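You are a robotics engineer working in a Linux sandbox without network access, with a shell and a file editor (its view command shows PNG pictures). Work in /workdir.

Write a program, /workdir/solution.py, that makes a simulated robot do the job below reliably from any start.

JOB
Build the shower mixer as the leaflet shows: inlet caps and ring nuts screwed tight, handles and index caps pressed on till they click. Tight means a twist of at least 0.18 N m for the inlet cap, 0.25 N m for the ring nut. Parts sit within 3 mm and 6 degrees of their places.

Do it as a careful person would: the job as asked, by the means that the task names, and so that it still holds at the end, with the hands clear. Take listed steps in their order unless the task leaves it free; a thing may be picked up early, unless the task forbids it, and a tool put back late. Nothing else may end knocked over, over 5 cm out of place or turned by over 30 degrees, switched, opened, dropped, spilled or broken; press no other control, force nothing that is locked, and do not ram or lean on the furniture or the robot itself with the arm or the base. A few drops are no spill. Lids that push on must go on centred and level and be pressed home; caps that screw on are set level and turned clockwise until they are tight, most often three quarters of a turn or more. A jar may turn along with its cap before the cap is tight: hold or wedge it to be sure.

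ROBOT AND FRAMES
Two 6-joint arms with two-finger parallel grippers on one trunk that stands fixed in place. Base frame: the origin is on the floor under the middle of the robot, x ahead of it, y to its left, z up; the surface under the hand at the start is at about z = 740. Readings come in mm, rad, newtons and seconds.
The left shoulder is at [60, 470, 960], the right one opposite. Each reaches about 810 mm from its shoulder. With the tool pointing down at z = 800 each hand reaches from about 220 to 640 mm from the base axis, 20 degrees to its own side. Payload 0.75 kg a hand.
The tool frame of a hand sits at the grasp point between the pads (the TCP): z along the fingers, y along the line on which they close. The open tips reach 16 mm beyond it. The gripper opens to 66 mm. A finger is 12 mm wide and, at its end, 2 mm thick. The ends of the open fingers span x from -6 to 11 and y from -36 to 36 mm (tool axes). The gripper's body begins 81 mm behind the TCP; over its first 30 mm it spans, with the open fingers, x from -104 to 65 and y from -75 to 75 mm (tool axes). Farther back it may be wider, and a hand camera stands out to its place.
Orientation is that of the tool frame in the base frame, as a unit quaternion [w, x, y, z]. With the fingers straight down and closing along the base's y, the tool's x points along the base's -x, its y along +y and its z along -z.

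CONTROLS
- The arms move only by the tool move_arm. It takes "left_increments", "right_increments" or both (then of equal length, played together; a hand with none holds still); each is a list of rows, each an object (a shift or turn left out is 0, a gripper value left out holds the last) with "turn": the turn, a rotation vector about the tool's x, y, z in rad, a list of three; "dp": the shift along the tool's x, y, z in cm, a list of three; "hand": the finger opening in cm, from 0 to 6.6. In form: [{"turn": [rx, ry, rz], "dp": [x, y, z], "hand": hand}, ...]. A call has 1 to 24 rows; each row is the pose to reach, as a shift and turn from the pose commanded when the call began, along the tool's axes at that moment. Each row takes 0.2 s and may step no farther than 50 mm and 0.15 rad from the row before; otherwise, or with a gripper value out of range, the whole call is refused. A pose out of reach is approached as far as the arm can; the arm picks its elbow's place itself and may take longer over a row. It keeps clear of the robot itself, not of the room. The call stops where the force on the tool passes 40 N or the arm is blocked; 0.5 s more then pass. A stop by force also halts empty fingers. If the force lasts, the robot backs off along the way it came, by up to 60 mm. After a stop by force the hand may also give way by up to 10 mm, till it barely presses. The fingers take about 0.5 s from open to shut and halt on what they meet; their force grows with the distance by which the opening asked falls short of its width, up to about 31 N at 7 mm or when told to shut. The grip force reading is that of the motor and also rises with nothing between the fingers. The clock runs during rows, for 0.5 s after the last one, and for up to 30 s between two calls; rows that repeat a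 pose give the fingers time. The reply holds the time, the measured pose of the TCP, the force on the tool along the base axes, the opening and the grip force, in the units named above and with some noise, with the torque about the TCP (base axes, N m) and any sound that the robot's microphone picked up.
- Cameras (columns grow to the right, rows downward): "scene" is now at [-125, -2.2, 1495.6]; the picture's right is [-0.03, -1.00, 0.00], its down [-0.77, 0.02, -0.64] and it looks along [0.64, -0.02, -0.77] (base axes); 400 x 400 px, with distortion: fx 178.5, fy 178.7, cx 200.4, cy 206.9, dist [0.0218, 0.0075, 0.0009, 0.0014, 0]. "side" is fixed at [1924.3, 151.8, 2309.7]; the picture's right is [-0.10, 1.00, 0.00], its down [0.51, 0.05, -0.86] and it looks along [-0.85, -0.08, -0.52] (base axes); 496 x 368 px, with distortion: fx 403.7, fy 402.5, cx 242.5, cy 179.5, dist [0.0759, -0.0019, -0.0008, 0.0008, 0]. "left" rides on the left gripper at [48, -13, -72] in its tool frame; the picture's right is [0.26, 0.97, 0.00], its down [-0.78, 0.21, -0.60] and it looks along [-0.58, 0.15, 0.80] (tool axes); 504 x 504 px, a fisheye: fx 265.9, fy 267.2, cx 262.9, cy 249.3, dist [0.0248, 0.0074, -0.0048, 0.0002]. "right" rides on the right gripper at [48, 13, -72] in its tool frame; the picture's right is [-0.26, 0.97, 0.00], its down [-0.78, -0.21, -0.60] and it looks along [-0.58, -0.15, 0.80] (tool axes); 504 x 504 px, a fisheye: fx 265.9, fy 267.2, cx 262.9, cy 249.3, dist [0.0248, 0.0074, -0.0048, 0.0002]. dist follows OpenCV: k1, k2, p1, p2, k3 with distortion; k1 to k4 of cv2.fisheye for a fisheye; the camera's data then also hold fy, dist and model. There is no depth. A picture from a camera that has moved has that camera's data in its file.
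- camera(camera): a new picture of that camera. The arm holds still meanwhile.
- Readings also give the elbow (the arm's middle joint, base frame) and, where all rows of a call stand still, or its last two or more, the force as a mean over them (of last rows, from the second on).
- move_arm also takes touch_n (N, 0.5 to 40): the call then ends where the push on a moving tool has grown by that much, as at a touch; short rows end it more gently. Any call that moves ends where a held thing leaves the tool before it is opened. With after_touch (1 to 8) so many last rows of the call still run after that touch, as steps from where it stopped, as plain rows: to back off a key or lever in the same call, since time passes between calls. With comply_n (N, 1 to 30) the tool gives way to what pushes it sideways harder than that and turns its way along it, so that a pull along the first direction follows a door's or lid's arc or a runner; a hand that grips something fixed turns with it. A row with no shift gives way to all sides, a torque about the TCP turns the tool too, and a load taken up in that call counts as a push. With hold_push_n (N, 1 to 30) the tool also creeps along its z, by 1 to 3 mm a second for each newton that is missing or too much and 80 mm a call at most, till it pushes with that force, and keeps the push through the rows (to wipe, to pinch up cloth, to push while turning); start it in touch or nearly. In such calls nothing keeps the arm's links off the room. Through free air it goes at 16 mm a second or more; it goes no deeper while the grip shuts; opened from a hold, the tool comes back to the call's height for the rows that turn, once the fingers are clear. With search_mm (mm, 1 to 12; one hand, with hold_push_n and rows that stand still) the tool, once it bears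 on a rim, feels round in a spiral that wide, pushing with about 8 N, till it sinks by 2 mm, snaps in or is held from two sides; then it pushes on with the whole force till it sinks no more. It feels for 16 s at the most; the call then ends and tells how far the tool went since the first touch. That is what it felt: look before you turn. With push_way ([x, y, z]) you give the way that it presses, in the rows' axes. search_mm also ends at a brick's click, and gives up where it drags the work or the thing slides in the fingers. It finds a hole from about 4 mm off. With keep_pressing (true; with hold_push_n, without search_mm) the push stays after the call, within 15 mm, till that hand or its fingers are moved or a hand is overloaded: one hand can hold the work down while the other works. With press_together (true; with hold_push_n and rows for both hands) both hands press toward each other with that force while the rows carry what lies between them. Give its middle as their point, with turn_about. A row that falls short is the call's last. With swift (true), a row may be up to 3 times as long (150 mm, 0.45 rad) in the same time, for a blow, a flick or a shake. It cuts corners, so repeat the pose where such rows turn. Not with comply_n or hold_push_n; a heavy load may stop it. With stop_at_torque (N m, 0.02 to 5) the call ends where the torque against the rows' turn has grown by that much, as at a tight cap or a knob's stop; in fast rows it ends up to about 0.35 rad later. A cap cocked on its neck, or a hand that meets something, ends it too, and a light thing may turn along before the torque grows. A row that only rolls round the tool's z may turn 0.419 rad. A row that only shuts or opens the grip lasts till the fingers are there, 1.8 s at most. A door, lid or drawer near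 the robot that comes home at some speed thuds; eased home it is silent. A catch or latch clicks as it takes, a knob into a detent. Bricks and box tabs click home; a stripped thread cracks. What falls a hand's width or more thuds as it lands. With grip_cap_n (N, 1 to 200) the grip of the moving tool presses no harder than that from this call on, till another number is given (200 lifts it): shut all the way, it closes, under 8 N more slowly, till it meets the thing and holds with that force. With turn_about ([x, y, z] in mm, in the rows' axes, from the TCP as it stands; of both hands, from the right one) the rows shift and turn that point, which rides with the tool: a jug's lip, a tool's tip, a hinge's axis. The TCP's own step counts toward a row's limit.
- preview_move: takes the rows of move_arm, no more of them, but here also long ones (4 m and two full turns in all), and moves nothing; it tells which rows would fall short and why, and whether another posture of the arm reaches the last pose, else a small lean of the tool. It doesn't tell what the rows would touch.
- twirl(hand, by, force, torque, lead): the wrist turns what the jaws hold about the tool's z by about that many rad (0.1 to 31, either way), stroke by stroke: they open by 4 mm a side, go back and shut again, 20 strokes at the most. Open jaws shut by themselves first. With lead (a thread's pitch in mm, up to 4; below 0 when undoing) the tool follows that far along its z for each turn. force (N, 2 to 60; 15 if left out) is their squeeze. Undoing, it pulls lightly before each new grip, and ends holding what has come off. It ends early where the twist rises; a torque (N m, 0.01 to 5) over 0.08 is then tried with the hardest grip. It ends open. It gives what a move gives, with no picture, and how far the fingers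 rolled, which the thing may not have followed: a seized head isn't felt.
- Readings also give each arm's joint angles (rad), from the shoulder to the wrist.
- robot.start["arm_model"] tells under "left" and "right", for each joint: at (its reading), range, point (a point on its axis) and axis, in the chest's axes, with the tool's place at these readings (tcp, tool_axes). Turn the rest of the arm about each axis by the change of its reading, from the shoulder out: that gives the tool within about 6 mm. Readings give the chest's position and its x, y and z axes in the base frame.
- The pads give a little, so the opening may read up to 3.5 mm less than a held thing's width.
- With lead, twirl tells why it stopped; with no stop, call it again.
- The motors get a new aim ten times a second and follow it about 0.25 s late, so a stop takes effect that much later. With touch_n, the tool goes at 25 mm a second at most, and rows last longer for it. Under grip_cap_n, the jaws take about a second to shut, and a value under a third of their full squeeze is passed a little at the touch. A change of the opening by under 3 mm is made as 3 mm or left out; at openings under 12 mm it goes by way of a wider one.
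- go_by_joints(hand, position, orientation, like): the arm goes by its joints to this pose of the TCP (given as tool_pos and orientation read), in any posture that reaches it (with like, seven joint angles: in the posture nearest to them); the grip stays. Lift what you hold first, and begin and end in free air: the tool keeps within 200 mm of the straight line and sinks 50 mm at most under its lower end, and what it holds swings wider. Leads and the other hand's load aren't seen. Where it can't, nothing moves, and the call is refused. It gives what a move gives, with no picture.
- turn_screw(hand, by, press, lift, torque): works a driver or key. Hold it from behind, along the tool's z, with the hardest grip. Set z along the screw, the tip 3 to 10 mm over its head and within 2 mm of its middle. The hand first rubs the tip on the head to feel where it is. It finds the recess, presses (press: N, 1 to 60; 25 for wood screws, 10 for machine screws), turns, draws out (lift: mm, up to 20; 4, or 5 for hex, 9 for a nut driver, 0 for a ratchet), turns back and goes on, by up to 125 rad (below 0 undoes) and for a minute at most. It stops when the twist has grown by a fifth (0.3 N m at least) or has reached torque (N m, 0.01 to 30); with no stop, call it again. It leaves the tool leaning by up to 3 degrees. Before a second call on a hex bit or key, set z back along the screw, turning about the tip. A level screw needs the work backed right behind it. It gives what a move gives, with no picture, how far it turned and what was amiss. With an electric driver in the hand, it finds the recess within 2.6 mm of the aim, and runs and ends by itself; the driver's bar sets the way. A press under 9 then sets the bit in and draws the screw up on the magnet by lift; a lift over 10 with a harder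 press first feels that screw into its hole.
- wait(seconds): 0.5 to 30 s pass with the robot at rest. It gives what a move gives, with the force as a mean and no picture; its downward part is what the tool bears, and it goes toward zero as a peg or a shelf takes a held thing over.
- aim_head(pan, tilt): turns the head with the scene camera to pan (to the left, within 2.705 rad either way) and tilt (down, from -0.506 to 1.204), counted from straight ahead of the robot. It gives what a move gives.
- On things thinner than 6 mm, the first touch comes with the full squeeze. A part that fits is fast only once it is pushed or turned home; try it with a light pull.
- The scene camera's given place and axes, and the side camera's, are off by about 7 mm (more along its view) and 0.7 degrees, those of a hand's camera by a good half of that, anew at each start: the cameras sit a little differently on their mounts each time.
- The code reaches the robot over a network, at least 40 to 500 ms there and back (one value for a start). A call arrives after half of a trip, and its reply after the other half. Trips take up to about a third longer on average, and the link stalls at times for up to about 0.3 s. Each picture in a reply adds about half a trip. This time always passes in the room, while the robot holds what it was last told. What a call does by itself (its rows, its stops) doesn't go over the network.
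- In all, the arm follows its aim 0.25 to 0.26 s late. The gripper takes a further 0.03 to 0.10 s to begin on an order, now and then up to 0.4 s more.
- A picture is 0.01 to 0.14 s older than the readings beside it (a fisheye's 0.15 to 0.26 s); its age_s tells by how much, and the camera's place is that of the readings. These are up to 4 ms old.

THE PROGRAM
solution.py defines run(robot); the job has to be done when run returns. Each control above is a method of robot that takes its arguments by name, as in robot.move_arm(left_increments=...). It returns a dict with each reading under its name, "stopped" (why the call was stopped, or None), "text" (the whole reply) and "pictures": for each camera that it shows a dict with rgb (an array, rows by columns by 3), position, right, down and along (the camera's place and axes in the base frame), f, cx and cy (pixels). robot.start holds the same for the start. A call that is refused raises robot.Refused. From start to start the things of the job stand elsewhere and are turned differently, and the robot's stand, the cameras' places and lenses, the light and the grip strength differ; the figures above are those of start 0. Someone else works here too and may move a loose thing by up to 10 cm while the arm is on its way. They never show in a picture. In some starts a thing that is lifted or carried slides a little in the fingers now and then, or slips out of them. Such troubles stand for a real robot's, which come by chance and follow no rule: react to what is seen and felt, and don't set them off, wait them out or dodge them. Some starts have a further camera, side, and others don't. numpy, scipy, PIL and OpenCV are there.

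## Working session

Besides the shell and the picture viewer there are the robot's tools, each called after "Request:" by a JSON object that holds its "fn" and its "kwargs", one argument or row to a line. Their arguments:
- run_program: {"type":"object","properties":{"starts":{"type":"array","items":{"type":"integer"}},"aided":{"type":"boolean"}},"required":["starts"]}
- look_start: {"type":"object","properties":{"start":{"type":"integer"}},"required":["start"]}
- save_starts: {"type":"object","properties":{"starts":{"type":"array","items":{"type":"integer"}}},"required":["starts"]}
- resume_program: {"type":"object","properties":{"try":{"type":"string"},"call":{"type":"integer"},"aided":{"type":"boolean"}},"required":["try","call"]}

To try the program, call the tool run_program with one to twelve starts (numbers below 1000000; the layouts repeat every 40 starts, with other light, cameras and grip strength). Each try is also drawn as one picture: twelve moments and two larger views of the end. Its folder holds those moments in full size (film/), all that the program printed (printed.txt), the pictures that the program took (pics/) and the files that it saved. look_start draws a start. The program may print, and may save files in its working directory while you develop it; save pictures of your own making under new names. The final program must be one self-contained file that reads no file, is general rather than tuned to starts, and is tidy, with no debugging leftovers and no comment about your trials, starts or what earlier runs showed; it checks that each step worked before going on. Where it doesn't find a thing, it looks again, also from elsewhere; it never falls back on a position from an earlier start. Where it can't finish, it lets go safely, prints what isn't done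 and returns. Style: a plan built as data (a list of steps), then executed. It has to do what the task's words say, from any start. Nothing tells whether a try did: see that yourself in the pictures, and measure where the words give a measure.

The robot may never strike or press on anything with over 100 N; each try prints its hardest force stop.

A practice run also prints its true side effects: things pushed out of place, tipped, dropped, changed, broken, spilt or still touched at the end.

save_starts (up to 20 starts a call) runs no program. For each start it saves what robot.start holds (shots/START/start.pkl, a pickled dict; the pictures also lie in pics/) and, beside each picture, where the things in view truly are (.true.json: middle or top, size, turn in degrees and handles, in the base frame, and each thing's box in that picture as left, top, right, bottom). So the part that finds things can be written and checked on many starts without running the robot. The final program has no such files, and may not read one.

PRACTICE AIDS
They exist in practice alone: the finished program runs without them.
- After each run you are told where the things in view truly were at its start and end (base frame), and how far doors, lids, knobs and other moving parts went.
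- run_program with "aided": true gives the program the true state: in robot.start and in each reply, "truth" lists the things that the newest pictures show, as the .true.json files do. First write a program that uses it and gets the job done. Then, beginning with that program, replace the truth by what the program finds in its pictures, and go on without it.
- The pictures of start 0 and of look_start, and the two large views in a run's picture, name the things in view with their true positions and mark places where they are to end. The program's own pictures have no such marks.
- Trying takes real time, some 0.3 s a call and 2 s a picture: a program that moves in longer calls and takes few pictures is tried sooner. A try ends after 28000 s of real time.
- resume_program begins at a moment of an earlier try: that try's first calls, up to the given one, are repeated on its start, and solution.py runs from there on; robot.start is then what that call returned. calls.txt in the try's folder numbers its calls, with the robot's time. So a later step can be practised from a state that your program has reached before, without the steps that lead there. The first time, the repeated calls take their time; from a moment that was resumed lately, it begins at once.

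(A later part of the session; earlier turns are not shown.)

```bash
cd /workdir && sed -n 305,320p src/g_job.py && cat src/f_search.py && cat src/c_view.py
```

```text
            raise Trouble(f"the fingers do not get down beside the {name}")
        arm.settle(grasp, 1.2, 1.0, 0.025, spin, tries=10)
        held = inv(arm.tool) @ part
        held[1, 3] = 0
        arm.shut()
        self.parts[arm.side] = [s for s in self.parts[arm.side] if norm(s.pose[:3, 3] - part[:3, 3]) > 20]
        log('   gap', arm.gap)  # DEV
        if not least < arm.gap < most:
            raise Trouble(f"the fingers did not close on the {name}")
        self.load = name, held, arm.gap
        self.rise(arm, step=20)
        self.check_hold(arm)

    def check_hold(self, arm):
        """A picture of the part in the hand, and whether it plainly shows how the part sits there now."""
        name, held, gap = self.load


# ---------------------------------------------------------------- finding things

def lookup(view, maps, uv, layers):
    """The maps' values at pixel places, each from its own layer, and which of them are in plain view."""
    h, w = view.blind.shape
    u, v = np.clip(uv[..., 0] + 0.5, 0, w - 1).astype(int), np.clip(uv[..., 1] + 0.5, 0, h - 1).astype(int)
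    seen = view.clear(uv)
    return maps[v, u, layers] * seen, seen


def brass_pattern(view, T):
    """Points of the body that should look like brass from this camera (+1), and points that should not."""
    eye = apply(inv(T), view.pose[:3, 3])
    grid = square_grid(np.arange(-100, 101, 8.0), np.arange(-96, 97, 8.0)) + EZ * 25
    depth, stuff = BODY.cast(eye, unit(grid - eye))
    brass = stuff == BRASS
    points = np.where(brass[:, None], eye + unit(grid - eye) * depth[:, None], grid)
    return points, np.where(brass, 1, -0.7) / brass.sum()


def match_brass(view, T, span, step, turns, lifts=(0,)):
    """The poses near T, best first, at which the body would cover the brass in the picture."""
    shifts = square_grid(*[np.arange(-span, span + 1, step)] * 2)
    found = []
    for turn in turns:
        for lift in lifts:
            guess = T @ flat_pose(0, 0, lift, turn)
            X, weight = brass_pattern(view, guess)
            uv = view.project(apply(inv(view.pose), apply(guess, X) + shifts[:, None]))
            score = lookup(view, view.tints, uv, BRASS)[0] @ weight
            found.append((score.max(), moved(guess, shifts[score.argmax()])))
    return sorted(found, key=lambda pair: -pair[0])


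def labels_agree(view, T):
    """Positive where the body's red and blue labels show in their places, negative where they are swapped."""
    spots = square_grid(np.linspace(38, 58, 6), np.linspace(-38, -30, 3)) + EZ * 6.2
    total = 0.0
    for flip in (1, -1):
        for way, stuff in ((-1, RED), (1, BLUE)):
            uv = view.project(apply(T, spots * [way * flip, flip, 1]))
            total += flip * lookup(view, view.tints, uv, stuff)[0].mean()
    return total


def search_body(view):
    """A fit of the bare body anywhere on the table in this picture, or None."""
    xs, ys = np.arange(200, 760, 6.0), np.arange(-500, 500, 6.0)
    grid = square_grid(xs, ys) + EZ * (TABLE + 30)
    brass = lookup(view, view.tints, view.project(apply(inv(view.pose), grid)), BRASS)[0].reshape(len(xs), len(ys))
    mass = cv2.GaussianBlur(brass, (0, 0), 6).ravel()
    for _ in range(3):
        at = grid[mass.argmax()]
        if mass.max() < 0.2:
            break
        mass[norm(grid - at) < 110] = 0
        rough = match_brass(view, flat_pose(*at[:2], TABLE), 30, 6, np.arange(0, math.pi, 0.17))
        fits = []
        for _, T in rough[:2]:
            T = match_brass(view, T, 12, 3, (-0.08, 0, 0.08), (-14, 0, 14))[0][1]
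            fits.append(view.fit(BODY, inv(view.pose) @ T, loose(15, 0.07), (5, 4, 3, 3, 2, 2, 1.2, 0.8, 0.8)))
            turned_round = fits[-1].pose @ flat_pose(0, 0, 0, math.pi)
            fits.append(view.fit(BODY, turned_round, loose(15, 0.07), (2, 1.2, 0.8, 0.8)))
        fit = max(fits, key=lambda f: f.support + 0.2 * labels_agree(view, f.pose))
        if fit.support > 0.4 and fit.count > 200:
            return fit
    return None


def pattern(view, shape, T, most):
    """What a shape at a pose should look like: edge points with their directions and weights, and
    pairs of points across its edges with the stuff that should show at each."""
    eye = apply(inv(T), view.pose[:3, 3])
    X, out, weight, _, _ = shape.contour(eye)
    some = np.unique(np.linspace(0, len(X) - 1, most).astype(int))
    X, out, weight = X[some], out[some], weight[some]
    to_camera = inv(view.pose) @ T
    n = view.project(apply(to_camera, X + 0.1 * out)) - view.project(apply(to_camera, X))
    layer = np.rint(np.arctan2(n[:, 1], n[:, 0]) * 8 / math.pi).astype(int) % 8
    pairs = np.stack([np.vstack([X - 2 * out, X + 2 * out]), np.vstack([X + 2 * out, X - 2 * out])])
    return X, layer, weight, pairs, np.array([shape.cast(eye, unit(P - eye))[1] for P in pairs])


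def scan(view, shape, T, shifts, most=90):
    """How well a shape matches the picture at these shifts from a pose."""
    X, layer, weight, pairs, stuff = pattern(view, shape, T, most)
    to_camera = inv(view.pose)
    shifts = (shifts @ to_camera[:3, :3].T)[:, None].astype(np.float32)

    def at(points):
        return view.project(apply(to_camera @ T, points).astype(np.float32) + shifts)

    value, seen = lookup(view, view.edges, at(X), layer)
    score = value @ weight / np.maximum(seen @ weight, 0.6 * weight.sum())
    coloured, grey = np.isin(stuff[0], (BRASS, RED, BLUE)) & (stuff[0] != stuff[1]), stuff[0] == GREY
    if coloured.sum() > most / 10:
        uv, colour = at(pairs[0, coloured]), stuff[0, coloured]
        inside, seen = lookup(view, view.tints, uv, colour)
        inside = np.maximum(inside, lookup(view, view.tints, uv, GLARE)[0] * (colour == BRASS))
        outside, also = lookup(view, view.tints, at(pairs[1, coloured]), colour)
        both = seen & also
        score = (score + ((inside - outside) * both).sum(1) / np.maximum(both.sum(1), 0.6 * len(colour))) / 2
    elif grey.any():
        score = score * lookup(view, view.tints, at(pairs[0, grey]), GREY)[0].mean(1)
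    return score


Sighting = namedtuple("Sighting", "score name pose")
TILE = square_grid(*[np.arange(-29, 30, 2.0)] * 2)


def sweep(view, shape, poses):
    """Where a shape matches best on the tiles round these poses, as (score, pose), best first."""
    found = []
    for T in poses:
        shifts = TILE[np.argsort(-scan(view, shape, T, TILE, 24))[:60]]
        score = scan(view, shape, T, shifts)
        while score.max() > 0.3:
            best = shifts[score.argmax()]
            found.append((score.max(), moved(T, best)))
            score[norm(shifts - best) < 12] = 0
    return sorted(found, key=lambda pair: -pair[0])


def refits(view, shape, T, offsets, turn):
    """Fits of a shape that may have been shifted by these offsets and turned by up to an angle."""
    tiles = [moved(T, shift) @ flat_pose(0, 0, 0, yaw)
             for shift in square_grid(offsets, offsets) for yaw in np.arange(-turn, turn + 0.01, 0.04)]
    return [view.fit(shape, inv(view.pose) @ guess, loose([4, 4, 2], [0.004, 0.004, 0.04]), (5, 4, 3, 2, 1.2, 0.8, 0.8))
            for _, guess in sweep(view, shape, tiles)[:6]]


def pin_down(view, name, T, span=3):
    """The best match of a part within a small span of a pose, scored by how far it passes chance."""
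    shifts = square_grid(*[np.arange(-span, span + 1.0)] * 2)
    found = []
    for turn in np.arange(-3, 4) * 0.015 if name == PLATE else [0.0]:
        guess = T @ flat_pose(0, 0, 0, turn)
        score = scan(view, KINDS[name].shape, guess, shifts)
        found.append(Sighting(score.max() - KINDS[name].chance, name, moved(guess, shifts[score.argmax()])))
    return max(found, key=lambda s: s.score)


def spot_parts(view, names):
    """The parts of these kinds that stand in a picture, each place explained by its best match only."""
    centres = square_grid(np.arange(230, 720, 60.0), np.arange(-630, 631, 60.0)) + EZ * (TRAY - 1)
    seen = apply(inv(view.pose), centres)
    tiles = [pose(None, c) for c in centres[(norm(seen) < 2 * (view.pose[2, 3] - TABLE)) & (unit(seen)[:, 2] > 0.5)]]
    found = []
    for name in names:
        shape = KINDS[name].shape
        if name != PLATE:
            found += [pin_down(view, name, T) for _, T in sweep(view, shape, tiles)[:8]]
            continue
        for _, T in sweep(view, PLATE_HOLE, tiles)[:6]:
            ways = [T @ flat_pose(0, 0, 0, yaw) @ flat_pose(TOWER_X, 0, 0) for yaw in np.arange(0, 6.28, 0.04)]
            found.append(pin_down(view, name, max(ways, key=lambda P: scan(view, shape, P, np.zeros((1, 3)))[0])))
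    kept = []
    for s in apart([s for s in found if s.score > 0]):
        eye = view.pose[:3, 3]
        rays = unit(apply(s.pose, square_grid([-4, 4], [-4, 4]) + EZ * 15) - eye)
        covered = any(KINDS[k.name].shape.cast(apply(inv(k.pose), eye), rays @ k.pose[:3, :3])[1].max() >= 0
                      for k in kept)
        if s.name != STRAINER or not covered:
            kept.append(s)
    return kept


def footprint(sighting):
    """Discs that cover a part as seen from above, as rows of x, y and radius."""
    along = (-47, 0, 47) if sighting.name == PLATE else (0,)
    return np.array([(*apply(sighting.pose, (x, 0, 0))[:2], KINDS[sighting.name].radius) for x in along])


def apart(sightings):
    """The sightings, best first, without those that stand where a better one does."""
    kept = []
    for s in sorted(sightings, key=lambda s: -s.score):
        a = footprint(s)[:, None]
        if not any((norm(a[..., :2] - b[:, :2]) < a[..., 2] + b[:, 2] - 2).any() for b in map(footprint, kept)):
            kept.append(s)
    return kept


def fit_held(view, mount, name, held):
    """The pose in the hand of a part that was last known at held, and may have slid or swung since."""
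    kind = KINDS[name]
    lever = np.eye(6)
    lever[0, 4], lever[1, 3] = kind.hold, -kind.hold
    prior = lever.T @ loose(1.5, [0.03, 0.03, 0.03 if name == PLATE else 0.001]) @ lever
    tool, pivot = view.pose @ inv(mount), pose(None, apply(held, (0, 0, kind.hold + 3)))
    shifts = square_grid(np.arange(-6, 6.1, 0.75), np.arange(-6, 10.1, 0.75))[:, [0, 2, 1]]
    found = []
    for pitch in np.arange(-6, 7) * 0.06:
        guess = pivot @ pose(rot(EY * pitch)) @ inv(pivot) @ held
        score = scan(view, kind.shape, tool @ guess, shifts @ tool[:3, :3].T)
        found.append((score.max(), moved(guess, shifts[score.argmax()])))
    guesses = [guess for _, guess in sorted(found, key=lambda pair: -pair[0])[:3]]
    stayed = view.fit(kind.shape, inv(mount) @ held, prior, (4, 3, 2, 1.5, 1, 1))
    slid = best_fit(view.fit(kind.shape, inv(mount) @ guess, prior, (2, 1.5, 1, 1)) for guess in guesses)
    return slid if slid.support > max(0.42, 1.25 * stayed.support) else stayed


def colour_gain(view, T, without, name, at):
    """How much better the colours in a picture agree with a shape once a part stands on it at a place."""
    kind, eye = KINDS[name], apply(inv(T), view.pose[:3, 3])
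    span = np.linspace(-1.6, 1.6, 40) * kind.radius
    rays = unit(square_grid(span, span) + at + EZ * kind.height / 2 - eye)
    uv = view.project(apply(inv(view.pose) @ T, eye + 100 * rays))
    before, after = (np.where(np.isin(stuff, (BRASS, RED, BLUE)), stuff, GREY)
                     for _, stuff in (shape.cast(eye, rays) for shape in (without, without.joined(kind.shape, at))))
    differ = (before != after) & view.clear(uv)
    gain = lookup(view, view.tints, uv, after)[0] - lookup(view, view.tints, uv, before)[0]
    return float(gain[differ].sum() / max(differ.sum(), 10))

# ---------------------------------------------------------------- pictures

Fit = namedtuple("Fit", "pose info support count")


class View:
    """One picture with its lens. Poses handed to it are those of a thing in the camera's frame."""

    def __init__(self, picture, white=None):
        self.f = np.array([picture["f"], picture.get("fy", picture["f"])])
        self.c = np.array([picture["cx"], picture["cy"]])
        self.dist = np.array(picture.get("dist", [0] * 5), float)
        self.fisheye = picture.get("model") == "fisheye"
        axes = np.array([picture["right"], picture["down"], picture["along"]]).T
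        self.given = pose(nearest_rotation(axes), picture["position"])
        self.raw = np.asarray(picture["rgb"])
        self.blind = np.zeros(self.raw.shape[:2], np.uint8)
        if self.fisheye:
            v, u = np.mgrid[:self.raw.shape[0], :self.raw.shape[1]]
            self.blind[np.hypot(u - self.c[0], v - self.c[1]) > 1.02 * self.f[0]] = 1
        self.white = self.find_white() if white is None else white
        self.rgb = cv2.GaussianBlur((self.raw / self.white).astype(np.float32), (0, 0), 0.6)
        self.in_front = []

    def find_white(self):
        """The colour of the bare table: the commonest tint among bright, nearly grey pixels."""
        px = self.raw[::3, ::3].reshape(-1, 3).astype(float) + 1
        tint = np.log(px[:, [0, 2]] / px[:, 1:2])
        ok = (px[:, 1] > 90) & (px.max(1) < 252) & (np.abs(tint).max(1) < 0.2)
        if ok.sum() < 50:
            return np.full(3, 200.0)
        mid = np.median(tint[ok], 0)
        for width in (0.12, 0.08, 0.05):
            near = ok & (norm(tint - mid) < width)
            mid = tint[near].mean(0) if near.any() else mid
        return 200 * np.exp([mid[0], 0, mid[1]])

    @cached_property
    def tints(self):
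        """For each pixel and each stuff, how much the pixel has that stuff's colour."""
        logs = np.log(self.rgb + 0.04)
        a, b = logs[..., 0] - logs[..., 1], logs[..., 1] - logs[..., 2]
        maps = np.zeros((*a.shape, len(TINT)), np.float32)
        maps[..., BRASS] = ramp(b, 0.2, 0.45) * ramp(a, -0.05, 0.05) * ramp(b - a, -0.15, 0.05)
        maps[..., RED] = ramp(a, 0.25, 0.5) * ramp(a - b, 0.1, 0.3)
        maps[..., BLUE] = ramp(-a - b, 0.45, 0.7)
        maps[..., GREY] = 1 - maps.max(-1)
        maps[..., GLARE] = ramp(self.raw[..., :2].min(-1), 230.0, 248.0)
        return maps

    @cached_property
    def edges(self):
        """For each pixel and each of eight directions, how sharp an edge passes near it."""
        gx, gy = (cv2.Sobel(self.rgb, cv2.CV_32F, k, 1 - k) / 8 for k in (1, 0))
        xx, yy, xy = dot(gx, gx), dot(gy, gy), dot(gx, gy)
        size = np.sqrt((xx + yy) / 3) / (0.25 + cv2.blur(self.rgb.mean(-1), (7, 7)))
        size = np.maximum(size - 0.5 * cv2.blur(size, (9, 9)), 0) * (self.blind == 0)
        angle, sharp = np.arctan2(2 * xy, xx - yy), size ** 2 / (size ** 2 + 0.015 ** 2)
        return np.dstack([cv2.dilate((sharp * ramp(np.cos(angle - k * math.pi / 4), 0.5, 0.85)).astype(np.float32),
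                                     np.ones((3, 3))) for k in range(8)])

    def project(self, X):
        k = self.dist
        if self.fisheye:
            r = np.hypot(X[..., 0], X[..., 1]) + 1e-9
            a = np.arctan2(r, X[..., 2])
            s = a * a
            scale = a * (1 + s * (k[0] + s * (k[1] + s * (k[2] + s * k[3])))) / r
            return X[..., :2] * scale[..., None] * self.f + self.c
        xy = X[..., :2] / np.maximum(X[..., 2:], 1e-6)
        s = dot(xy, xy)[..., None]
        skew = 2 * k[[2, 3]] * xy.prod(-1)[..., None] + k[[3, 2]] * (s + 2 * xy * xy)
        return (xy * (1 + s * (k[0] + s * k[1])) + skew) * self.f + self.c

    def rays(self, uv):
        goal = np.asarray(uv, float)
        xy = (goal - self.c) / self.f
        for _ in range(6):
            a = norm(xy)[..., None] + 1e-9
            ray = np.concatenate([xy * np.sin(a) / a, np.cos(a)] if self.fisheye else [xy, a * 0 + 1], -1)
            xy = xy + (goal - self.project(ray)) / self.f
        return unit(ray)

    def clear(self, uv):
        """Which pixel places lie in the picture and not behind the hand."""
        h, w = self.blind.shape
        u, v = np.rint(uv[..., 0]).astype(int), np.rint(uv[..., 1]).astype(int)
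        inside = (u > 2) & (v > 2) & (u < w - 3) & (v < h - 3)
        return inside & (self.blind[np.clip(v, 0, h - 1), np.clip(u, 0, w - 1)] == 0)

    def outline(self, shape, T):
        """The edges of a shape that this picture should show, with their normals in the picture."""
        X, out, weight, inner, outer = shape.contour(inv(T)[:3, 3])
        Xc = apply(T, X)
        uv = self.project(Xc)
        n = unit(self.project(apply(T, X + 0.1 * out)) - uv)
        ok = self.clear(uv) & (Xc[:, 2] > 5)
        for other, To in self.in_front:
            if other is not shape:
                for side in (-2.5, 2.5):
                    ray = self.rays(uv + side * n) @ To[:3, :3]
                    ok &= other.cast(inv(To)[:3, 3], ray)[0] > norm(Xc)
        return X[ok], uv[ok], n[ok], weight[ok], inner[ok], outer[ok]

    def strength(self, uv, n, inner, outer, offsets):
        """How strongly each sample's kind of edge shows at offsets along its normal."""
        along = np.c_[-n[:, 1], n[:, 0]][:, None]
        at = uv[:, None] + offsets[None, :, None] * n[:, None]
        step = 0.7 * n[:, None]
        g = sum(sample(self.rgb, p - step) - sample(self.rgb, p + step) for p in (at - along, at + along)) / 2.8
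        level = sample(self.rgb, at).mean(-1).mean(-1, keepdims=True)
        tint = TINT[inner] - TINT[np.maximum(outer, 0)]
        coloured = (norm(tint) > 0.3)[:, None]
        grey = g.mean(-1)
        plain = np.where((outer == BORE)[:, None], np.maximum(grey, -0.4 * grey), 0.8 * norm(g) / 1.732)
        plain = np.where((inner == DARK)[:, None] & (outer != DARK)[:, None], np.maximum(-grey, 0), plain)
        value = np.where(coloured, 1.3 * np.maximum(dot(g, unit(tint)[:, None]), 0), plain)
        return value / (0.25 + level) * self.clear(at)

    def peaks(self, shape, T, reach):
        """For each edge sample, the places along its normal where the picture has an edge."""
        X, uv, n, weight, inner, outer = self.outline(shape, T)
        offsets = np.arange(-reach, reach + 0.1, 0.5)
        s = self.strength(uv, n, inner, outer, offsets)
        a, b, c = s[:, :-2], s[:, 1:-1], s[:, 2:]
        top = (b > a) & (b >= c) & (a > 0) & (c > 0)
        place = offsets[1:-1] + 0.25 * (a - c) / np.minimum(a - 2 * b + c, -1e-9) * top
        height = np.where(top, b * b / (b * b + 0.03 ** 2), 0) * (0.6 + 0.4 * b / (b.max(1, keepdims=True) + 1e-9))
        return X, uv, n, weight, place, height

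    def fit(self, shape, T, prior, scales):
        """Move a shape till its edges lie on those of the picture.

        prior is the information matrix, in the shape's frame, of the pose that it starts from."""
        centre = T
        info, support, count = np.zeros((6, 6)), 0.0, 0
        for scale in scales:
            X, uv, n, weight, place, height = self.peaks(shape, T, math.ceil(2.5 * scale + 1))
            count = len(X)
            if count < 8:
                return Fit(T, np.zeros((6, 6)), 0.0, count)
            slope = np.stack([dot(self.project(apply(T, X + 0.01 * e)) - uv, n) / 0.01 for e in np.eye(3)], 1)
            J = np.hstack([slope, np.cross(X, slope)])
            d, off = np.zeros(6), twist(inv(centre) @ T)
            for _ in range(5):
                miss = place - (J @ d)[:, None]
                vote = height * np.exp(-0.5 * (miss / scale) ** 2)
                best = vote.argmax(1)[:, None]
                vote, miss = np.take_along_axis(vote, best, 1)[:, 0], np.take_along_axis(miss, best, 1)[:, 0]
                w = weight * vote / (2 * max(scale, 0.8)) ** 2
                info = J.T @ (J * w[:, None])
                d = d + np.linalg.solve(info + prior, J.T @ (w * miss) - prior @ (off + d))
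            T = T @ nudge(d)
            support = float(weight @ vote / weight.sum())
        return Fit(T, info, support, count)


def best_fit(fits):
    return max(fits, key=lambda fit: fit.support, default=None)


def loose(shift, turn):
    """The information matrix of a pose known to these standard deviations."""
    return np.diag(np.r_[np.ones(3) * shift, np.ones(3) * turn] ** -2.0)
```

```bash
cd /workdir && cat src/e_arm.py && cat src/d_models.py && cat dev/v3.py dev/v4.py && ls runs/023_start77 && sed -n 10,22p runs/023_start77/calls.txt | cut -c1-200
```

```text
# ---------------------------------------------------------------- arms

JOINTS = [0, 1, 3, 4, 5, 6]
UNROLLED = np.array([1, 1, 1, 1, 1, 0])
DOWN = np.diag([-1.0, 1.0, -1.0])
OPEN = 66.0
REACH = 550.0
TIPS = np.array([3.1, 0.0, 16.0])


class Trouble(Exception):
    """Something did not go as it should; the message says what."""


class Chain:
    """The kinematics of one arm as its motors read."""

    def __init__(self, start, side):
        model = start["arm_model"][side]
        chest = pose(nearest_rotation(np.array(start["chest axes"]).T), start["chest position"])
        self.rest = np.array(model["at"])[JOINTS]
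        self.low, self.high = (np.array(model["range"])[JOINTS] + [0.04, -0.04]).T
        self.points = apply(chest, np.array(model["point"])[JOINTS])
        self.axes = unit(np.array(model["axis"])[JOINTS] @ chest[:3, :3].T)
        self.tool = chest @ pose(nearest_rotation(np.array(model["tool_axes"]).T), model["tcp"])

    def forward(self, q):
        """The tool's pose, and its shift and turn along the base axes for each joint."""
        T, axes, points = np.eye(4), [], []
        for axis, point, angle in zip(self.axes, self.points, q - self.rest):
            axes.append(T[:3, :3] @ axis)
            points.append(apply(T, point))
            R = rot(axis * angle)
            T = T @ pose(R, point - R @ point)
        T = T @ self.tool
        return T, np.vstack([np.cross(axes, T[:3, 3] - points).T, np.array(axes).T])

    def solve(self, goal, q):
        """The joint angles near q that reach a pose, or None."""
        weight = np.repeat([1, 200], 3)
        for _ in range(50):
            T, J = self.forward(q)
            miss, J = between(T, goal) * weight, J * weight[:, None]
            if np.abs(miss).max() < 0.01:
                return q
            step = np.linalg.solve(J.T @ J + 4 * np.eye(6), J.T @ miss)
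            q = q + step * min(1, 0.3 / np.abs(step).max())
            q = np.r_[np.clip(q, self.low, self.high)[:5], wrap(q[5])]
        return None


def between(a, b):
    """The shift and turn from pose a to pose b along the base axes."""
    return np.r_[b[:3, 3] - a[:3, 3], rotvec(b[:3, :3] @ a[:3, :3].T)]


class Arm:
    """One arm with its hand and camera.

    The motors' readings are off by an angle at each joint. A Kalman filter learns these angles, the
    height and lean of the arm's mount and the body's place from pictures of the body; all poses
    that go in and out are true ones. Friction makes each joint trail its aim, which is made up for."""

    def __init__(self, robot, side):
        self.robot, self.side = robot, side
        self.way = 1 if side == "left" else -1
        self.chain = Chain(robot.start, side)
        self.shoulder = self.chain.points[1]
        self.state = np.zeros(12)
        self.doubt = np.diag(np.array([.01, .025, .025, .06, .035, .06, 3, .004, .004, 100, 100, 1]) ** 2)
        self.trail = np.array([[-2, -42, -11, -2, -4, -2], [2, -4, 3, 2, 3, 2]]) / 1000
        self.heading = np.ones(6, int)
        self.clicked, self.adrift = False, True
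        self.take(robot.start)
        self.aim = self.q.copy()
        self.commanded = self.chain.forward(self.aim)[0]
        self.mount = inv(self.commanded) @ View(robot.start["pictures"][side]).given
        self.white = None

    # readings

    def take(self, reply):
        self.stopped = reply.get("stopped")
        self.clicked |= bool(re.search("heard:.*(snap|click)", reply.get("text", "")))
        self.gap = reply[self.side + "_finger_gap"]
        self.force = np.array(reply[self.side + "_force"], float)
        self.moment = np.array(reply[self.side + "_moment"], float)
        q = np.array(reply[self.side + "_joint angles"])[JOINTS]
        read = pose(quat_matrix(reply[self.side + "_orientation"]), reply[self.side + "_tool_pos"])
        T, J = self.chain.forward(q)
        weight = np.repeat([0.08, 0.001], 3) ** -2.0
        self.q = q + np.linalg.solve(J.T * weight @ J + np.eye(6) / 0.0007 ** 2, J.T * weight @ between(T, read))

    @staticmethod
    def footing(state):
        return pose(None, (400, 0, TABLE + state[6])) @ pose(rot([*state[7:9], 0])) @ pose(None, (-400, 0, -TABLE))

    def place(self, q, state=None):
        state = self.state if state is None else state
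        return self.footing(state) @ self.chain.forward(q + state[:6])[0]

    @property
    def tool(self):
        return self.place(self.q)

    def joints_for(self, T, near=None):
        offsets = self.state[:6]
        q = self.chain.solve(inv(self.footing(self.state)) @ T, (self.q if near is None else near) + offsets)
        if q is None or (q - offsets < self.chain.low - 0.03).any() or (q - offsets > self.chain.high + 0.03).any():
            return None
        return q - offsets

    def bearing(self, p):
        return math.atan2(p[1] - self.shoulder[1], p[0] - self.shoulder[0])

    def stretch(self, T):
        """How far the wrist is from the shoulder with the tool at this pose."""
        return norm(apply(T, (0, 0, -200)) - self.shoulder)

    def over(self, p, swing=0.0, back=0.0, reach=REACH, lean=0.0):
        """The tool pointing at a point from this far back, swung round from the arm's own bearing and
        leaning about its closing axis no more than its reach asks for."""
        upright = pose(rot(EZ * (self.bearing(p) + swing)) @ DOWN, p)
        for angle in np.arange(lean, 1.0, 0.02):
            T = upright @ pose(rot(-EY * angle * np.sign(math.cos(swing)))) @ pose(None, -EZ * back)
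            if self.stretch(T) < reach:
                break
        return T

    # motion

    def play(self, aims, hand=None, **options):
        """One call of move_arm through these joint aims; hand is one opening or one for each aim."""
        back = inv(self.commanded)
        poses = [self.chain.forward(q)[0] for q in aims]
        rows = [{"dp": (d[:3] / 10).tolist(), "turn": d[3:].tolist()} for d in (twist(back @ T) for T in poses)]
        if hand is not None:
            for row, gap in zip(rows, np.broadcast_to(hand, len(rows))):
                row["hand"] = float(np.clip(gap, 0, OPEN)) / 10
        return self.send(rows, aims[-1], **options)

    def send(self, rows, aim, **options):
        self.take(self.robot.move_arm(**{self.side + "_increments": rows}, **options))
        self.adrift |= bool(self.stopped)
        self.aim = (self.q if self.stopped else aim).copy()
        self.commanded = self.chain.forward(self.aim)[0]
        return not self.stopped

    def roll_to(self, angle):
        """Turn the last joint alone to an angle."""
        while abs(angle - self.aim[5]) > 0.01:
            by = np.clip(angle - self.aim[5], -2.9, 2.9)
            n = math.ceil(abs(by) / 0.4)
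            self.heading[5] = by > 0
            if not self.send([{"turn": [0, 0, -by * (k + 1) / n]} for k in range(n)], self.aim + by * (1 - UNROLLED)):
                raise Trouble(f"the {self.side} wrist was stopped: {self.stopped}")

    def resync(self):
        """At first and after a stop the commanded pose is not known; a move by joints, in free air, sets it."""
        if not self.adrift:
            return
        aim = self.q + self.trail.mean(0)
        T = self.chain.forward(aim)[0]
        quaternion = Rotation.from_matrix(T[:3, :3]).as_quat()[[3, 0, 1, 2]]
        with suppress(self.robot.Refused):
            self.take(self.robot.go_by_joints(hand=self.side, position=T[:3, 3].tolist(),
                                              orientation=quaternion.tolist(), like=np.insert(aim, 2, 0).tolist()))
            self.aim, self.commanded, self.adrift = aim, T, bool(self.stopped)

    def ahead(self, q, change):
        """The aim that brings the joints to q when they come there by this change."""
        self.heading = np.where(np.abs(change) > 2e-4, change > 0, self.heading).astype(int)
        return q + self.trail[self.heading, range(6)]

    def route(self, goals, step, turn):
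        """Joint angles along straight lines through the goals, or None where they are out of reach."""
        path = [self.q]
        for goal in goals:
            start, end = path[-1], self.joints_for(goal, path[-1])
            if end is None:
                return None
            T = self.place(start * UNROLLED)
            d = between(T, self.place(end * UNROLLED))
            n = max(1, math.ceil(max(norm(d[:3]) / step, (norm(d[3:]) + abs(end[5] - start[5])) / turn)))
            for k in np.arange(1, n + 1) / n:
                q = self.joints_for(pose(rot(d[3:] * k) @ T[:3, :3], T[:3, 3] + d[:3] * k), path[-1] * UNROLLED)
                if q is None:
                    return None
                path.append(np.r_[q[:5], start[5] + k * (end[5] - start[5])])
        return path

    def follow(self, path, hand=None, rest=2, **options):
        """Go along a path of joint angles; tells whether its end was reached without a stop."""
        aims = [self.aim]
        for a, b in zip(path, path[1:]):
            aim = self.ahead(b, b - a)
            d = between(self.chain.forward(aims[-1])[0], self.chain.forward(aim)[0])
            n = math.ceil(max(norm(d[:3]) / 45, norm(d[3:]) / 0.14, 1e-6))
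            aims += list(np.linspace(aims[-1], aim, n + 1)[1:])
        aims = aims[1:] + aims[-1:] * rest
        calls = np.array_split(aims, math.ceil(len(aims) / 22))
        return all(self.play(rows, hand, **options) for rows in calls)

    def push(self, *goals, step=3.0, turn=0.12, hand=None):
        """Move through the goals in straight lines; the tool may bear on something."""
        path = self.route(goals, step, turn)
        if path is None:
            raise Trouble(f"the {self.side} arm cannot reach {goals[-1][:3, 3].round()}")
        if not self.follow(path, hand):
            raise Trouble(f"the {self.side} arm was stopped: {self.stopped}")
        return path

    def go(self, *goals, step=25.0, hand=None):
        """Move through free air."""
        path = self.push(*goals, step=step, hand=hand)
        self.learn_trail(path[max(len(path) - 3, 0)])

    def learn_trail(self, before):
        """Learn how far the joints trail from those that have just come from these angles."""
        for j in np.flatnonzero((self.q - before) * (2 * self.heading - 1) > 0.003):
            way = self.heading[j]
            news = np.clip(self.aim[j] - self.q[j] - self.trail[way, j], -0.01, 0.01)
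            self.trail[:, j] += news * np.where([way == 0, way == 1], 0.35, 0.15)
        self.trail += np.outer([-0.5, 0.5], np.maximum(0.002 - (self.trail[1] - self.trail[0]), 0))

    def settle(self, goal, across=0.9, along=1.2, tilt=0.02, spin=0.06, point=(0, 0, 16), tries=12):
        """Creep till a point of the tool is where the goal pose has it; returns what is left over."""
        stuck = np.zeros(6)
        scale = np.array([across, across, along, tilt, tilt, spin])
        for left in range(tries, -1, -1):
            T, J = self.chain.forward(self.q + self.state[:6])
            J[:3] += np.cross(J[3:].T, T[:3, :3] @ point).T
            miss = between(self.tool @ pose(None, point), goal @ pose(None, point))
            worst = max(norm(miss[:2]) / across, abs(miss[2]) / along, norm(miss[3:5]) / tilt, abs(miss[5]) / spin)
            if worst < 1 + 0.1 * max(0, tries - left - 4) or not left:
                log('      settle', tries - left, miss[:3], miss[3:] * 1000)  # DEV
                return miss
            A, b = J / scale[:, None], miss / scale
            step = self.fewest_joints(A, b)
            before, way = self.q, (step > 0).astype(int)
            turned = (way != self.heading) & (step != 0)
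            stuck[turned] = 0
            aim = np.where(turned, self.q + 0.75 * self.trail[way, range(6)] + 0.25 * self.trail[1 - way, range(6)],
                           self.aim) + step + np.sign(step) * stuck
            self.heading = np.where(step != 0, way, self.heading)
            if not self.play([(self.aim + aim) / 2, aim]):
                raise Trouble(f"the {self.side} arm was stopped: {self.stopped}")
            stuck = np.where(np.abs(self.q - before) < 0.3 * np.abs(step), stuck + 0.001, 0)

    @staticmethod
    def fewest_joints(A, b):
        """The joint step that best makes up a miss, given that each joint that moves adds scatter."""
        best = (np.inf, None)
        for code in range(1, 64):
            used = [j for j in range(6) if code >> j & 1]
            step = np.zeros(6)
            step[used] = np.linalg.solve(A[:, used].T @ A[:, used], A[:, used].T @ b)
            cost = ((b - A @ step) ** 2).sum() + (A[:, used] ** 2).sum() * 0.0012 ** 2
            best = min(best, (cost, step), key=lambda pair: pair[0])
        return best[1]

    def shut(self):
        self.play([self.aim] * 4, 0)

    def release(self, gap):
        """Stop pushing or pulling, then open the fingers."""
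        easy = self.q + self.trail.mean(0)
        self.play(list(np.linspace(self.aim, easy, 4)[1:]))
        self.play([self.aim] * 2, gap)

    # camera

    def look(self):
        """A picture with the fingers masked and the camera's true pose."""
        view = View(self.robot.camera(camera=self.side)["pictures"][self.side], self.white)
        view.q, view.gap = self.q, self.gap
        view.pose = self.tool @ self.mount
        view.bare = view.blind.copy()
        view.blind |= finger_mask(view, self.mount, self.gap)
        return view

    def find_fingers(self, view):
        """Learn how the camera sits on the hand from where the open fingers show."""
        masked, view.blind = view.blind, view.bare
        fit = view.fit(finger_shape(view.gap, self.mount[:3, 3]), inv(self.mount), loose(5, 0.007),
                       (12, 10, 8, 6, 4, 3, 2, 1.2, 0.8))
        view.blind = masked
        if fit.support < 0.6:
            return False
        self.mount, self.white = inv(fit.pose), view.white
        view.pose = self.place(view.q) @ self.mount
        view.blind = view.bare | finger_mask(view, self.mount, view.gap)
        return True

    def body_seen(self, q, state):
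        return inv(self.place(q, state) @ self.mount) @ flat_pose(*state[9:11], TABLE, state[11])

    def forget_body(self, T):
        self.state[9:] = *T[:2, 3], yaw_of(T)
        self.doubt[9:], self.doubt[:, 9:] = 0, 0
        self.doubt[9:, 9:] = np.diag([50.0, 50.0, 0.5]) ** 2

    def calibrate(self, view, fit):
        """One update of the filter from a fit of the body; returns how surprising it was."""
        noise = np.linalg.inv(fit.info + loose(20, 0.2)) + np.linalg.inv(loose(0.25, 0.0015))
        state, tiny = self.state, np.r_[[1e-5] * 6, 1e-2, 1e-5, 1e-5, 1e-2, 1e-2, 1e-5]
        for _ in range(3):
            miss = twist(inv(fit.pose) @ self.body_seen(view.q, state))
            misses = np.array([twist(inv(fit.pose) @ self.body_seen(view.q, state + d)) for d in np.diag(tiny)])
            H = (misses - miss).T / tiny
            spread = np.linalg.inv(H @ self.doubt @ H.T + noise)
            news = H @ (state - self.state) - miss
            state = self.state + self.doubt @ H.T @ spread @ news
        surprise = float(news @ spread @ news)
        if surprise < 40:
            self.state, self.doubt = state, self.doubt - self.doubt @ H.T @ spread @ H @ self.doubt
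            view.pose = self.place(view.q) @ self.mount
        return surprise


class Wrench:
    """A hand that turns a threaded part about the upright axis through a point at its fingertips."""

    def __init__(self, arm, name, point):
        self.arm, self.name, self.point = arm, name, point
        self.kind, self.heading, self.zero = KINDS[name], arm.bearing(point), 0.0
        self.zero = self.joints(0.0)[5]

    def at(self, wrist, z=0.0):
        """The tool's pose on the axis for an angle of the last joint."""
        return pose(rot(EZ * (self.heading + wrist - self.zero)) @ DOWN, self.point + EZ * z) @ pose(None, -TIPS)

    def joints(self, wrist, z=0.0):
        q = self.arm.joints_for(self.at(wrist, z))
        if q is None:
            raise Trouble(f"the {self.name} cannot be reached from straight above")
        return q

    def come_down(self):
        above = self.at(self.zero, self.kind.height + 8)
        self.arm.go(above, hand=self.kind.width + 16)
        self.arm.settle(above, 2.5, 4, tries=5)

    def grip(self, wrist):
        arm = self.arm
        arm.push(self.at(arm.q[5]), step=5)
        arm.roll_to(wrist + 0.05)
        arm.push(self.at(wrist))
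        arm.settle(self.at(wrist))
        arm.shut()
        log('   regrip', arm.gap)  # DEV
        self.centred()

    def ungrip(self):
        self.arm.play([self.arm.aim] * 2, self.kind.width + 16)

    def centred(self):
        """Learn where the axis is from the shut fingers; tells whether the part is still well between them."""
        if abs(self.arm.gap - self.kind.width + 1) > 3:
            raise Trouble(f"the fingers do not hold the {self.name}")
        tool = self.arm.tool
        along, across = (apply(tool, TIPS) - self.point) @ tool[:3, :2]
        self.point = self.point + 0.4 * across * tool[:3, 1] * [1, 1, 0]
        log('         drift', along, across, self.arm.q[5], self.arm.moment[2], self.arm.gap, self.arm.force)  # DEV
        return abs(along) < 4.5

    def turn(self, start, by, pace, **options):
        """Turn clockwise; tells whether that went without a stop and left the grip sound."""
        wrists = np.linspace(start, start - by, math.ceil(by / pace) + 1)
        through = self.arm.follow([self.joints(wrist, -1.5) for wrist in wrists], **options)
        return self.centred() and through

    def stroke(self):
        """Grip, turn as far as the wrist goes and let go; tells whether the part turned freely."""
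        self.grip(2.8)
        free = all(self.turn(start, 0.875, 0.13, rest=0, stop_at_torque=0.12) and self.arm.moment[2] < 0.2
                   for start in 2.8 - 0.875 * np.arange(6))
        self.ungrip()
        return free

    def strain(self):
        """Grip, turn a little and slowly and let go; returns the greatest twist felt."""
        self.grip(self.zero + 0.2)
        felt = []
        for start in self.zero + 0.2 - 0.075 * np.arange(7):
            sound = self.turn(start, 0.075, 0.02)
            felt.append(self.arm.moment[2])
            if not sound:
                break
        self.ungrip()
        return max(felt)


# ---------------------------------------------------------------- the things of the job

TABLE, TRAY = 740.0, 744.0
TOWER_X, TOWER_TOP, NECK_Y, NECK_TOP = 42.0, 58.0, 47.0, 40.15


def body_shape():
    """Origin under the middle of the base plate, x from the red tower to the blue one."""
    s = Shape()
    s.block((-87.5, -63.6, 0), (87.5, 63.6, 6.2), GREY, 0, 0.6, 0.6, 0)
    s.block((-66, -21.9, 3), (66, 21.9, 34.05), BRASS, 3, 0.7, 0, 0)
    s.block((-14.1, -60.7, 3), (14.1, 60.7, 29.8), BRASS, 3, 0.7, 0, 0)
    s.blocks.append((66, -8, 10, 82, 8, 26, BRASS))
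    for way, stuff, bore in ((-1, RED, 12.9), (1, BLUE, 10.95)):
        s.patch(*sorted((way * 35.4, way * 61.25)), -40, -28.1, 6.2, stuff, 1.0)
        at = (way * TOWER_X, 0)
        s.rod(at, 24.35, 31, 37.15, BRASS, 0.4, top=0.7, sides=0, foot=0.5)
        s.rod(at, 16.3, 37.15, TOWER_TOP, BRASS, 0.8, top=0.01, foot=0, seam=0.5)
        s.hole(at, bore, TOWER_TOP, 0.5, BRASS, 1.0)
        at = (0, way * NECK_Y)
        s.rod(at, 10.1, 29.8, NECK_TOP, BRASS, 0.8, top=0.01, foot=0, seam=0.3)
        s.hole(at, 7.0, NECK_TOP, 0.5, BRASS, 1.0)
        s.blocks.append((-10, min(way * 60, way * 77), 6, 10, max(way * 60, way * 77), 26, BRASS))
    return s


def turned(*rods, hole=None):
    """A round part, origin under its foot: rods as (radius, top, stuff, options) from the foot up."""
    s, z = Shape(), 0.0
    for radius, top, stuff, options in rods:
        s.rod((0, 0), radius, z, top, stuff, **options)
        z = top
    if hole:
        s.hole((0, 0), hole, z, 0.2, rods[-1][2], 1.0)
    return s


def cartridge_shape(radius, spindle, metal, colour):
    return turned((radius, 20, metal, dict(top=0.6)), (radius, 28.1, colour, dict(top=0, foot=0)),
                  (radius, 28.2, metal, dict(top=0.6, foot=0)), (6.95, 42.8, colour, dict(fillet=0.3, top=0.2)),
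                  (spindle, 60.3, BRASS, dict(fillet=0.3, top=0.3, foot=0.7)))


def handle_shape(colour):
    return turned((20, 18.6, CHROME, dict(top=0, sides=0.3, foot=0.3)), (20, 25.4, colour, dict(fillet=1, top=0.1)),
                  (8, 30.3, CHROME, dict(fillet=0.5, top=0.3, sides=0.3, foot=0.1)))


def plate_shape():
    s = Shape()
    s.block((-76, -29, 0), (76, 29, 10), CHROME, 0, 1.0, 1.0, 0.2)
    for way in (-1, 1):
        s.hole((way * TOWER_X, 0), 23.2, 10, 0, CHROME, 1.0)
    return s


def hole_shape():
    s = Shape()
    s.hole((0, 0), 23.2, 10, 0, CHROME, 1.0)
    return s


BODY, PLATE_HOLE = body_shape(), hole_shape()
MESH = turned((6.5, 22, GREY, dict(fillet=0.2, top=1)))
CAP = turned((13.8, 20.2, BRASS, dict(fillet=0.4, top=0.4)))
NUT = turned((19.2, 15.8, BRASS, dict(fillet=0.4, top=0.4)), hole=7.5)
SLEEVE = turned((25, 16, CHROME, dict(fillet=0.4, top=1, sides=0.3, foot=0.3)),
                (22.5, 36, CHROME, dict(fillet=0.4, top=1, sides=0.3, foot=0, seam=0.6)), hole=20.2)
STRAINER, PLATE = "mesh strainer", "cover plate"

# The fingers hold a part where it is width wide, with their tips at the height hold above its foot.
# chance is the match that its shape also finds where something else stands.
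Kind = namedtuple("Kind", "shape radius height width hold chance side")
KINDS = {
    STRAINER: Kind(MESH, 6.5, 22, 13, 14.5, 0.68, "left"),
    "inlet cap": Kind(CAP, 14, 20.2, 27.6, 7, 0.6, "left"),
    "red cartridge": Kind(cartridge_shape(12.5, 4.8, BRASS, RED), 12.5, 60.3, 14, 34.5, 0.48, "left"),
    "blue cartridge": Kind(cartridge_shape(10.6, 3.8, GREY, BLUE), 10.6, 60.3, 14, 34.5, 0.43, "left"),
    "ring nut": Kind(NUT, 19.5, 15.8, 38.4, 5.5, 0.48, "left"),
    "chrome sleeve": Kind(SLEEVE, 25, 36, 45, 22, 0.55, "right"),
    PLATE: Kind(plate_shape(), 29, 10, 58, 3, 0.55, "right"),
    "red handle": Kind(handle_shape(RED), 20, 30.3, 40, 10, 0.5, "right"),
    "blue handle": Kind(handle_shape(BLUE), 20, 30.3, 40, 10, 0.5, "right"),
    "red index cap": Kind(turned((12, 10.6, RED, dict(fillet=1, top=0.2))), 12, 10.6, 24, 3.5, 0.55, "right"),
    "blue index cap": Kind(turned((12, 10.6, BLUE, dict(fillet=1, top=0.2))), 12, 10.6, 24, 3.5, 0.55, "right"),
}

# How a part goes on: the heights of its foot where it meets the rim, where it comes to rest and where
# it is home; the radius of the fit; the tilt with which it is set on and how far it then slides toward
# its low side (pegs) or away from it (sockets); the twist that makes it tight.
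Join = namedtuple("Join", "rim rest home radius tilt slide twist", defaults=[0.0])
JOINS = {
    STRAINER: Join(NECK_TOP, 28, 28, 6.5, 0.14, 2.5),
    "inlet cap": Join(NECK_TOP, 37, 33, 10, 0.12, -2.5, 0.18),
    "red cartridge": Join(TOWER_TOP, 30, 30, 12.5, 0.11, 2.5),
    "blue cartridge": Join(TOWER_TOP, 30, 30, 10.6, 0.11, 2.5),
    "ring nut": Join(TOWER_TOP, 51, 47, 16.5, 0.07, -1.5, 0.25),
    "chrome sleeve": Join(63, 36.5, 36.5, 20, 0.09, -2.5),
    PLATE: Join(72.5, 52.5, 52.5, 23, 0.08, -2.5),
    "red handle": Join(90.3, 74.5, 73.5, 4.5, 0.2, -2),
    "blue handle": Join(90.3, 74.5, 73.5, 4.5, 0.2, -2),
    "red index cap": Join(103.8, 100, 99, 8, 0.12, -2),
    "blue index cap": Join(103.8, 100, 99, 8, 0.12, -2),
}

# A finger, in tool axes with y counted outward from its tip: three straight edges that show
# against the table, each with its outward direction, and the corners of its three convex pieces.
FINGER_EDGES = [((6.4, 0, 16), (-0.2, 0, 16), (0, -1, 1)),
                ((-2.3, 0.2, 14), (-24.9, 6.43, -48), (-1, -1, 0)),
                ((8.5, 3.3, 13.7), (17.34, 22.0, -30), (1, 1, 0.5))]
FINGER_PIECES = [[(7.8, 0, 16), (-1.6, 0, 16), (8, 2.35, 16), (19, 5.7, -38.8), (19, 25.8, -38.8), (-27, 7.2, -54)],
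                 [(x, y, z) for x, z in ((19, -38.8), (24.7, -44), (27.3, -48.7), (27, -53), (24.4, -56.5), (18, -60))
                  for y in (7.3, 27.2)] + [(-25, 7.6, -57)],
                 [(x, y, z) for x in (18.5, -20) for y in (8, 27.2) for z in (-58, -80)]]


def finger_shape(gap, eye):
    s = Shape()
    for way in (-1, 1):
        for edge in FINGER_EDGES:
            a, b, out = np.array(edge) * [1, way, 1]
            a, b = a + EY * way * gap / 2, b + EY * way * gap / 2
            s.line(a, b, unit(eye - a), unit(out), 0, DARK, 1, 1, 3, 1.5)
    return s


def finger_mask(view, mount, gap):
    """The pixels of a hand's picture that its own fingers and palm cover."""
    mask = np.zeros(view.blind.shape, np.uint8)
    steps = np.linspace(0, 1, 9)[:, None]
    for way in (-1, 1):
        for piece in FINGER_PIECES:
            corners = apply(inv(mount), (np.array(piece) + EY * gap / 2) * [1, way, 1])
            for face in ConvexHull(corners).simplices:
                rim = np.vstack([corners[face[k - 1]] * (1 - steps) + corners[face[k]] * steps for k in range(3)])
                cv2.fillPoly(mask, [np.rint(view.project(rim)).astype(np.int32)], 1)
    mask[int(view.c[1] + 0.55 * view.f[1]):] = 1
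    return cv2.dilate(mask, cv2.getStructuringElement(cv2.MORPH_ELLIPSE, (5, 5)))


def finger_clearance(T, gap, sightings):
    """How near the fingers, opened to a gap at a pose, come to any of these parts."""
    tip, root = np.array(FINGER_PIECES[0]).reshape(2, 3, 3)
    points = np.vstack([np.linspace(a, b, 12) for a in tip for b in root] + FINGER_PIECES[1:]) + EY * gap / 2
    points = apply(T, np.vstack([points, points * [1, -1, 1]]))
    nearest = 50.0
    for s in sightings:
        low = points[points[:, 2] < s.pose[2, 3] + KINDS[s.name].height + 6]
        for *centre, radius in footprint(s):
            nearest = (norm(low[:, :2] - centre) - radius).min(initial=nearest)
    return nearest
from common import *
S=shots(sys.argv[1]);ims=[]
a,b=int(sys.argv[2]),int(sys.argv[3])
for s in S:
    if a<=s['call']<=b:
        v=mkview(s);it=[(BODY if n=='body' else KINDS[n].shape,T) for n,T in s['fits']]
        im=draw(v,it,(60,20,460,400),1.0 if len(sys.argv)<5 else float(sys.argv[4]));cv2.putText(im,f"{s['call']} {s['tag']}",(5,15),0,0.5,(0,0,255),1);ims.append(im)
mont(ims[:12],'m.png',4)
from common import *
ims=[]
for a in sys.argv[1:]:
    run,call=a.split(':')
    for s in shots(run):
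        if s['call']==int(call):
            v=mkview(s);it=[(BODY if n=='body' else KINDS[n].shape,T) for n,T in s['fits']]
            ims.append(draw(v,it[-1:],(130,90,400,360),2));ims.append(draw(v,[],(130,90,400,360),2))
mont(ims,'m.png',2)
calls.txt
ck_1.pkl
ck_10.pkl
ck_11.pkl
ck_12.pkl
ck_13.pkl
ck_14.pkl
ck_15.pkl
ck_16.pkl
ck_2.pkl
ck_3.pkl
ck_4.pkl
ck_5.pkl
ck_6.pkl
ck_7.pkl
ck_8.pkl
ck_9.pkl
film
film.png
log.txt
pics
plays.pkl
printed.txt
shots.pkl
solution.py
10 17.3 s move_arm
11 17.4 s camera
12 22.9 s move_arm
13 22.9 s camera
14 26.2 s move_arm
15 26.3 s camera
16 29.3 s move_arm
17 29.4 s camera
18 32.3 s move_arm
19 32.3 s camera
20 35.0 s move_arm
21 35.1 s camera
22 37.9 s move_arm
```

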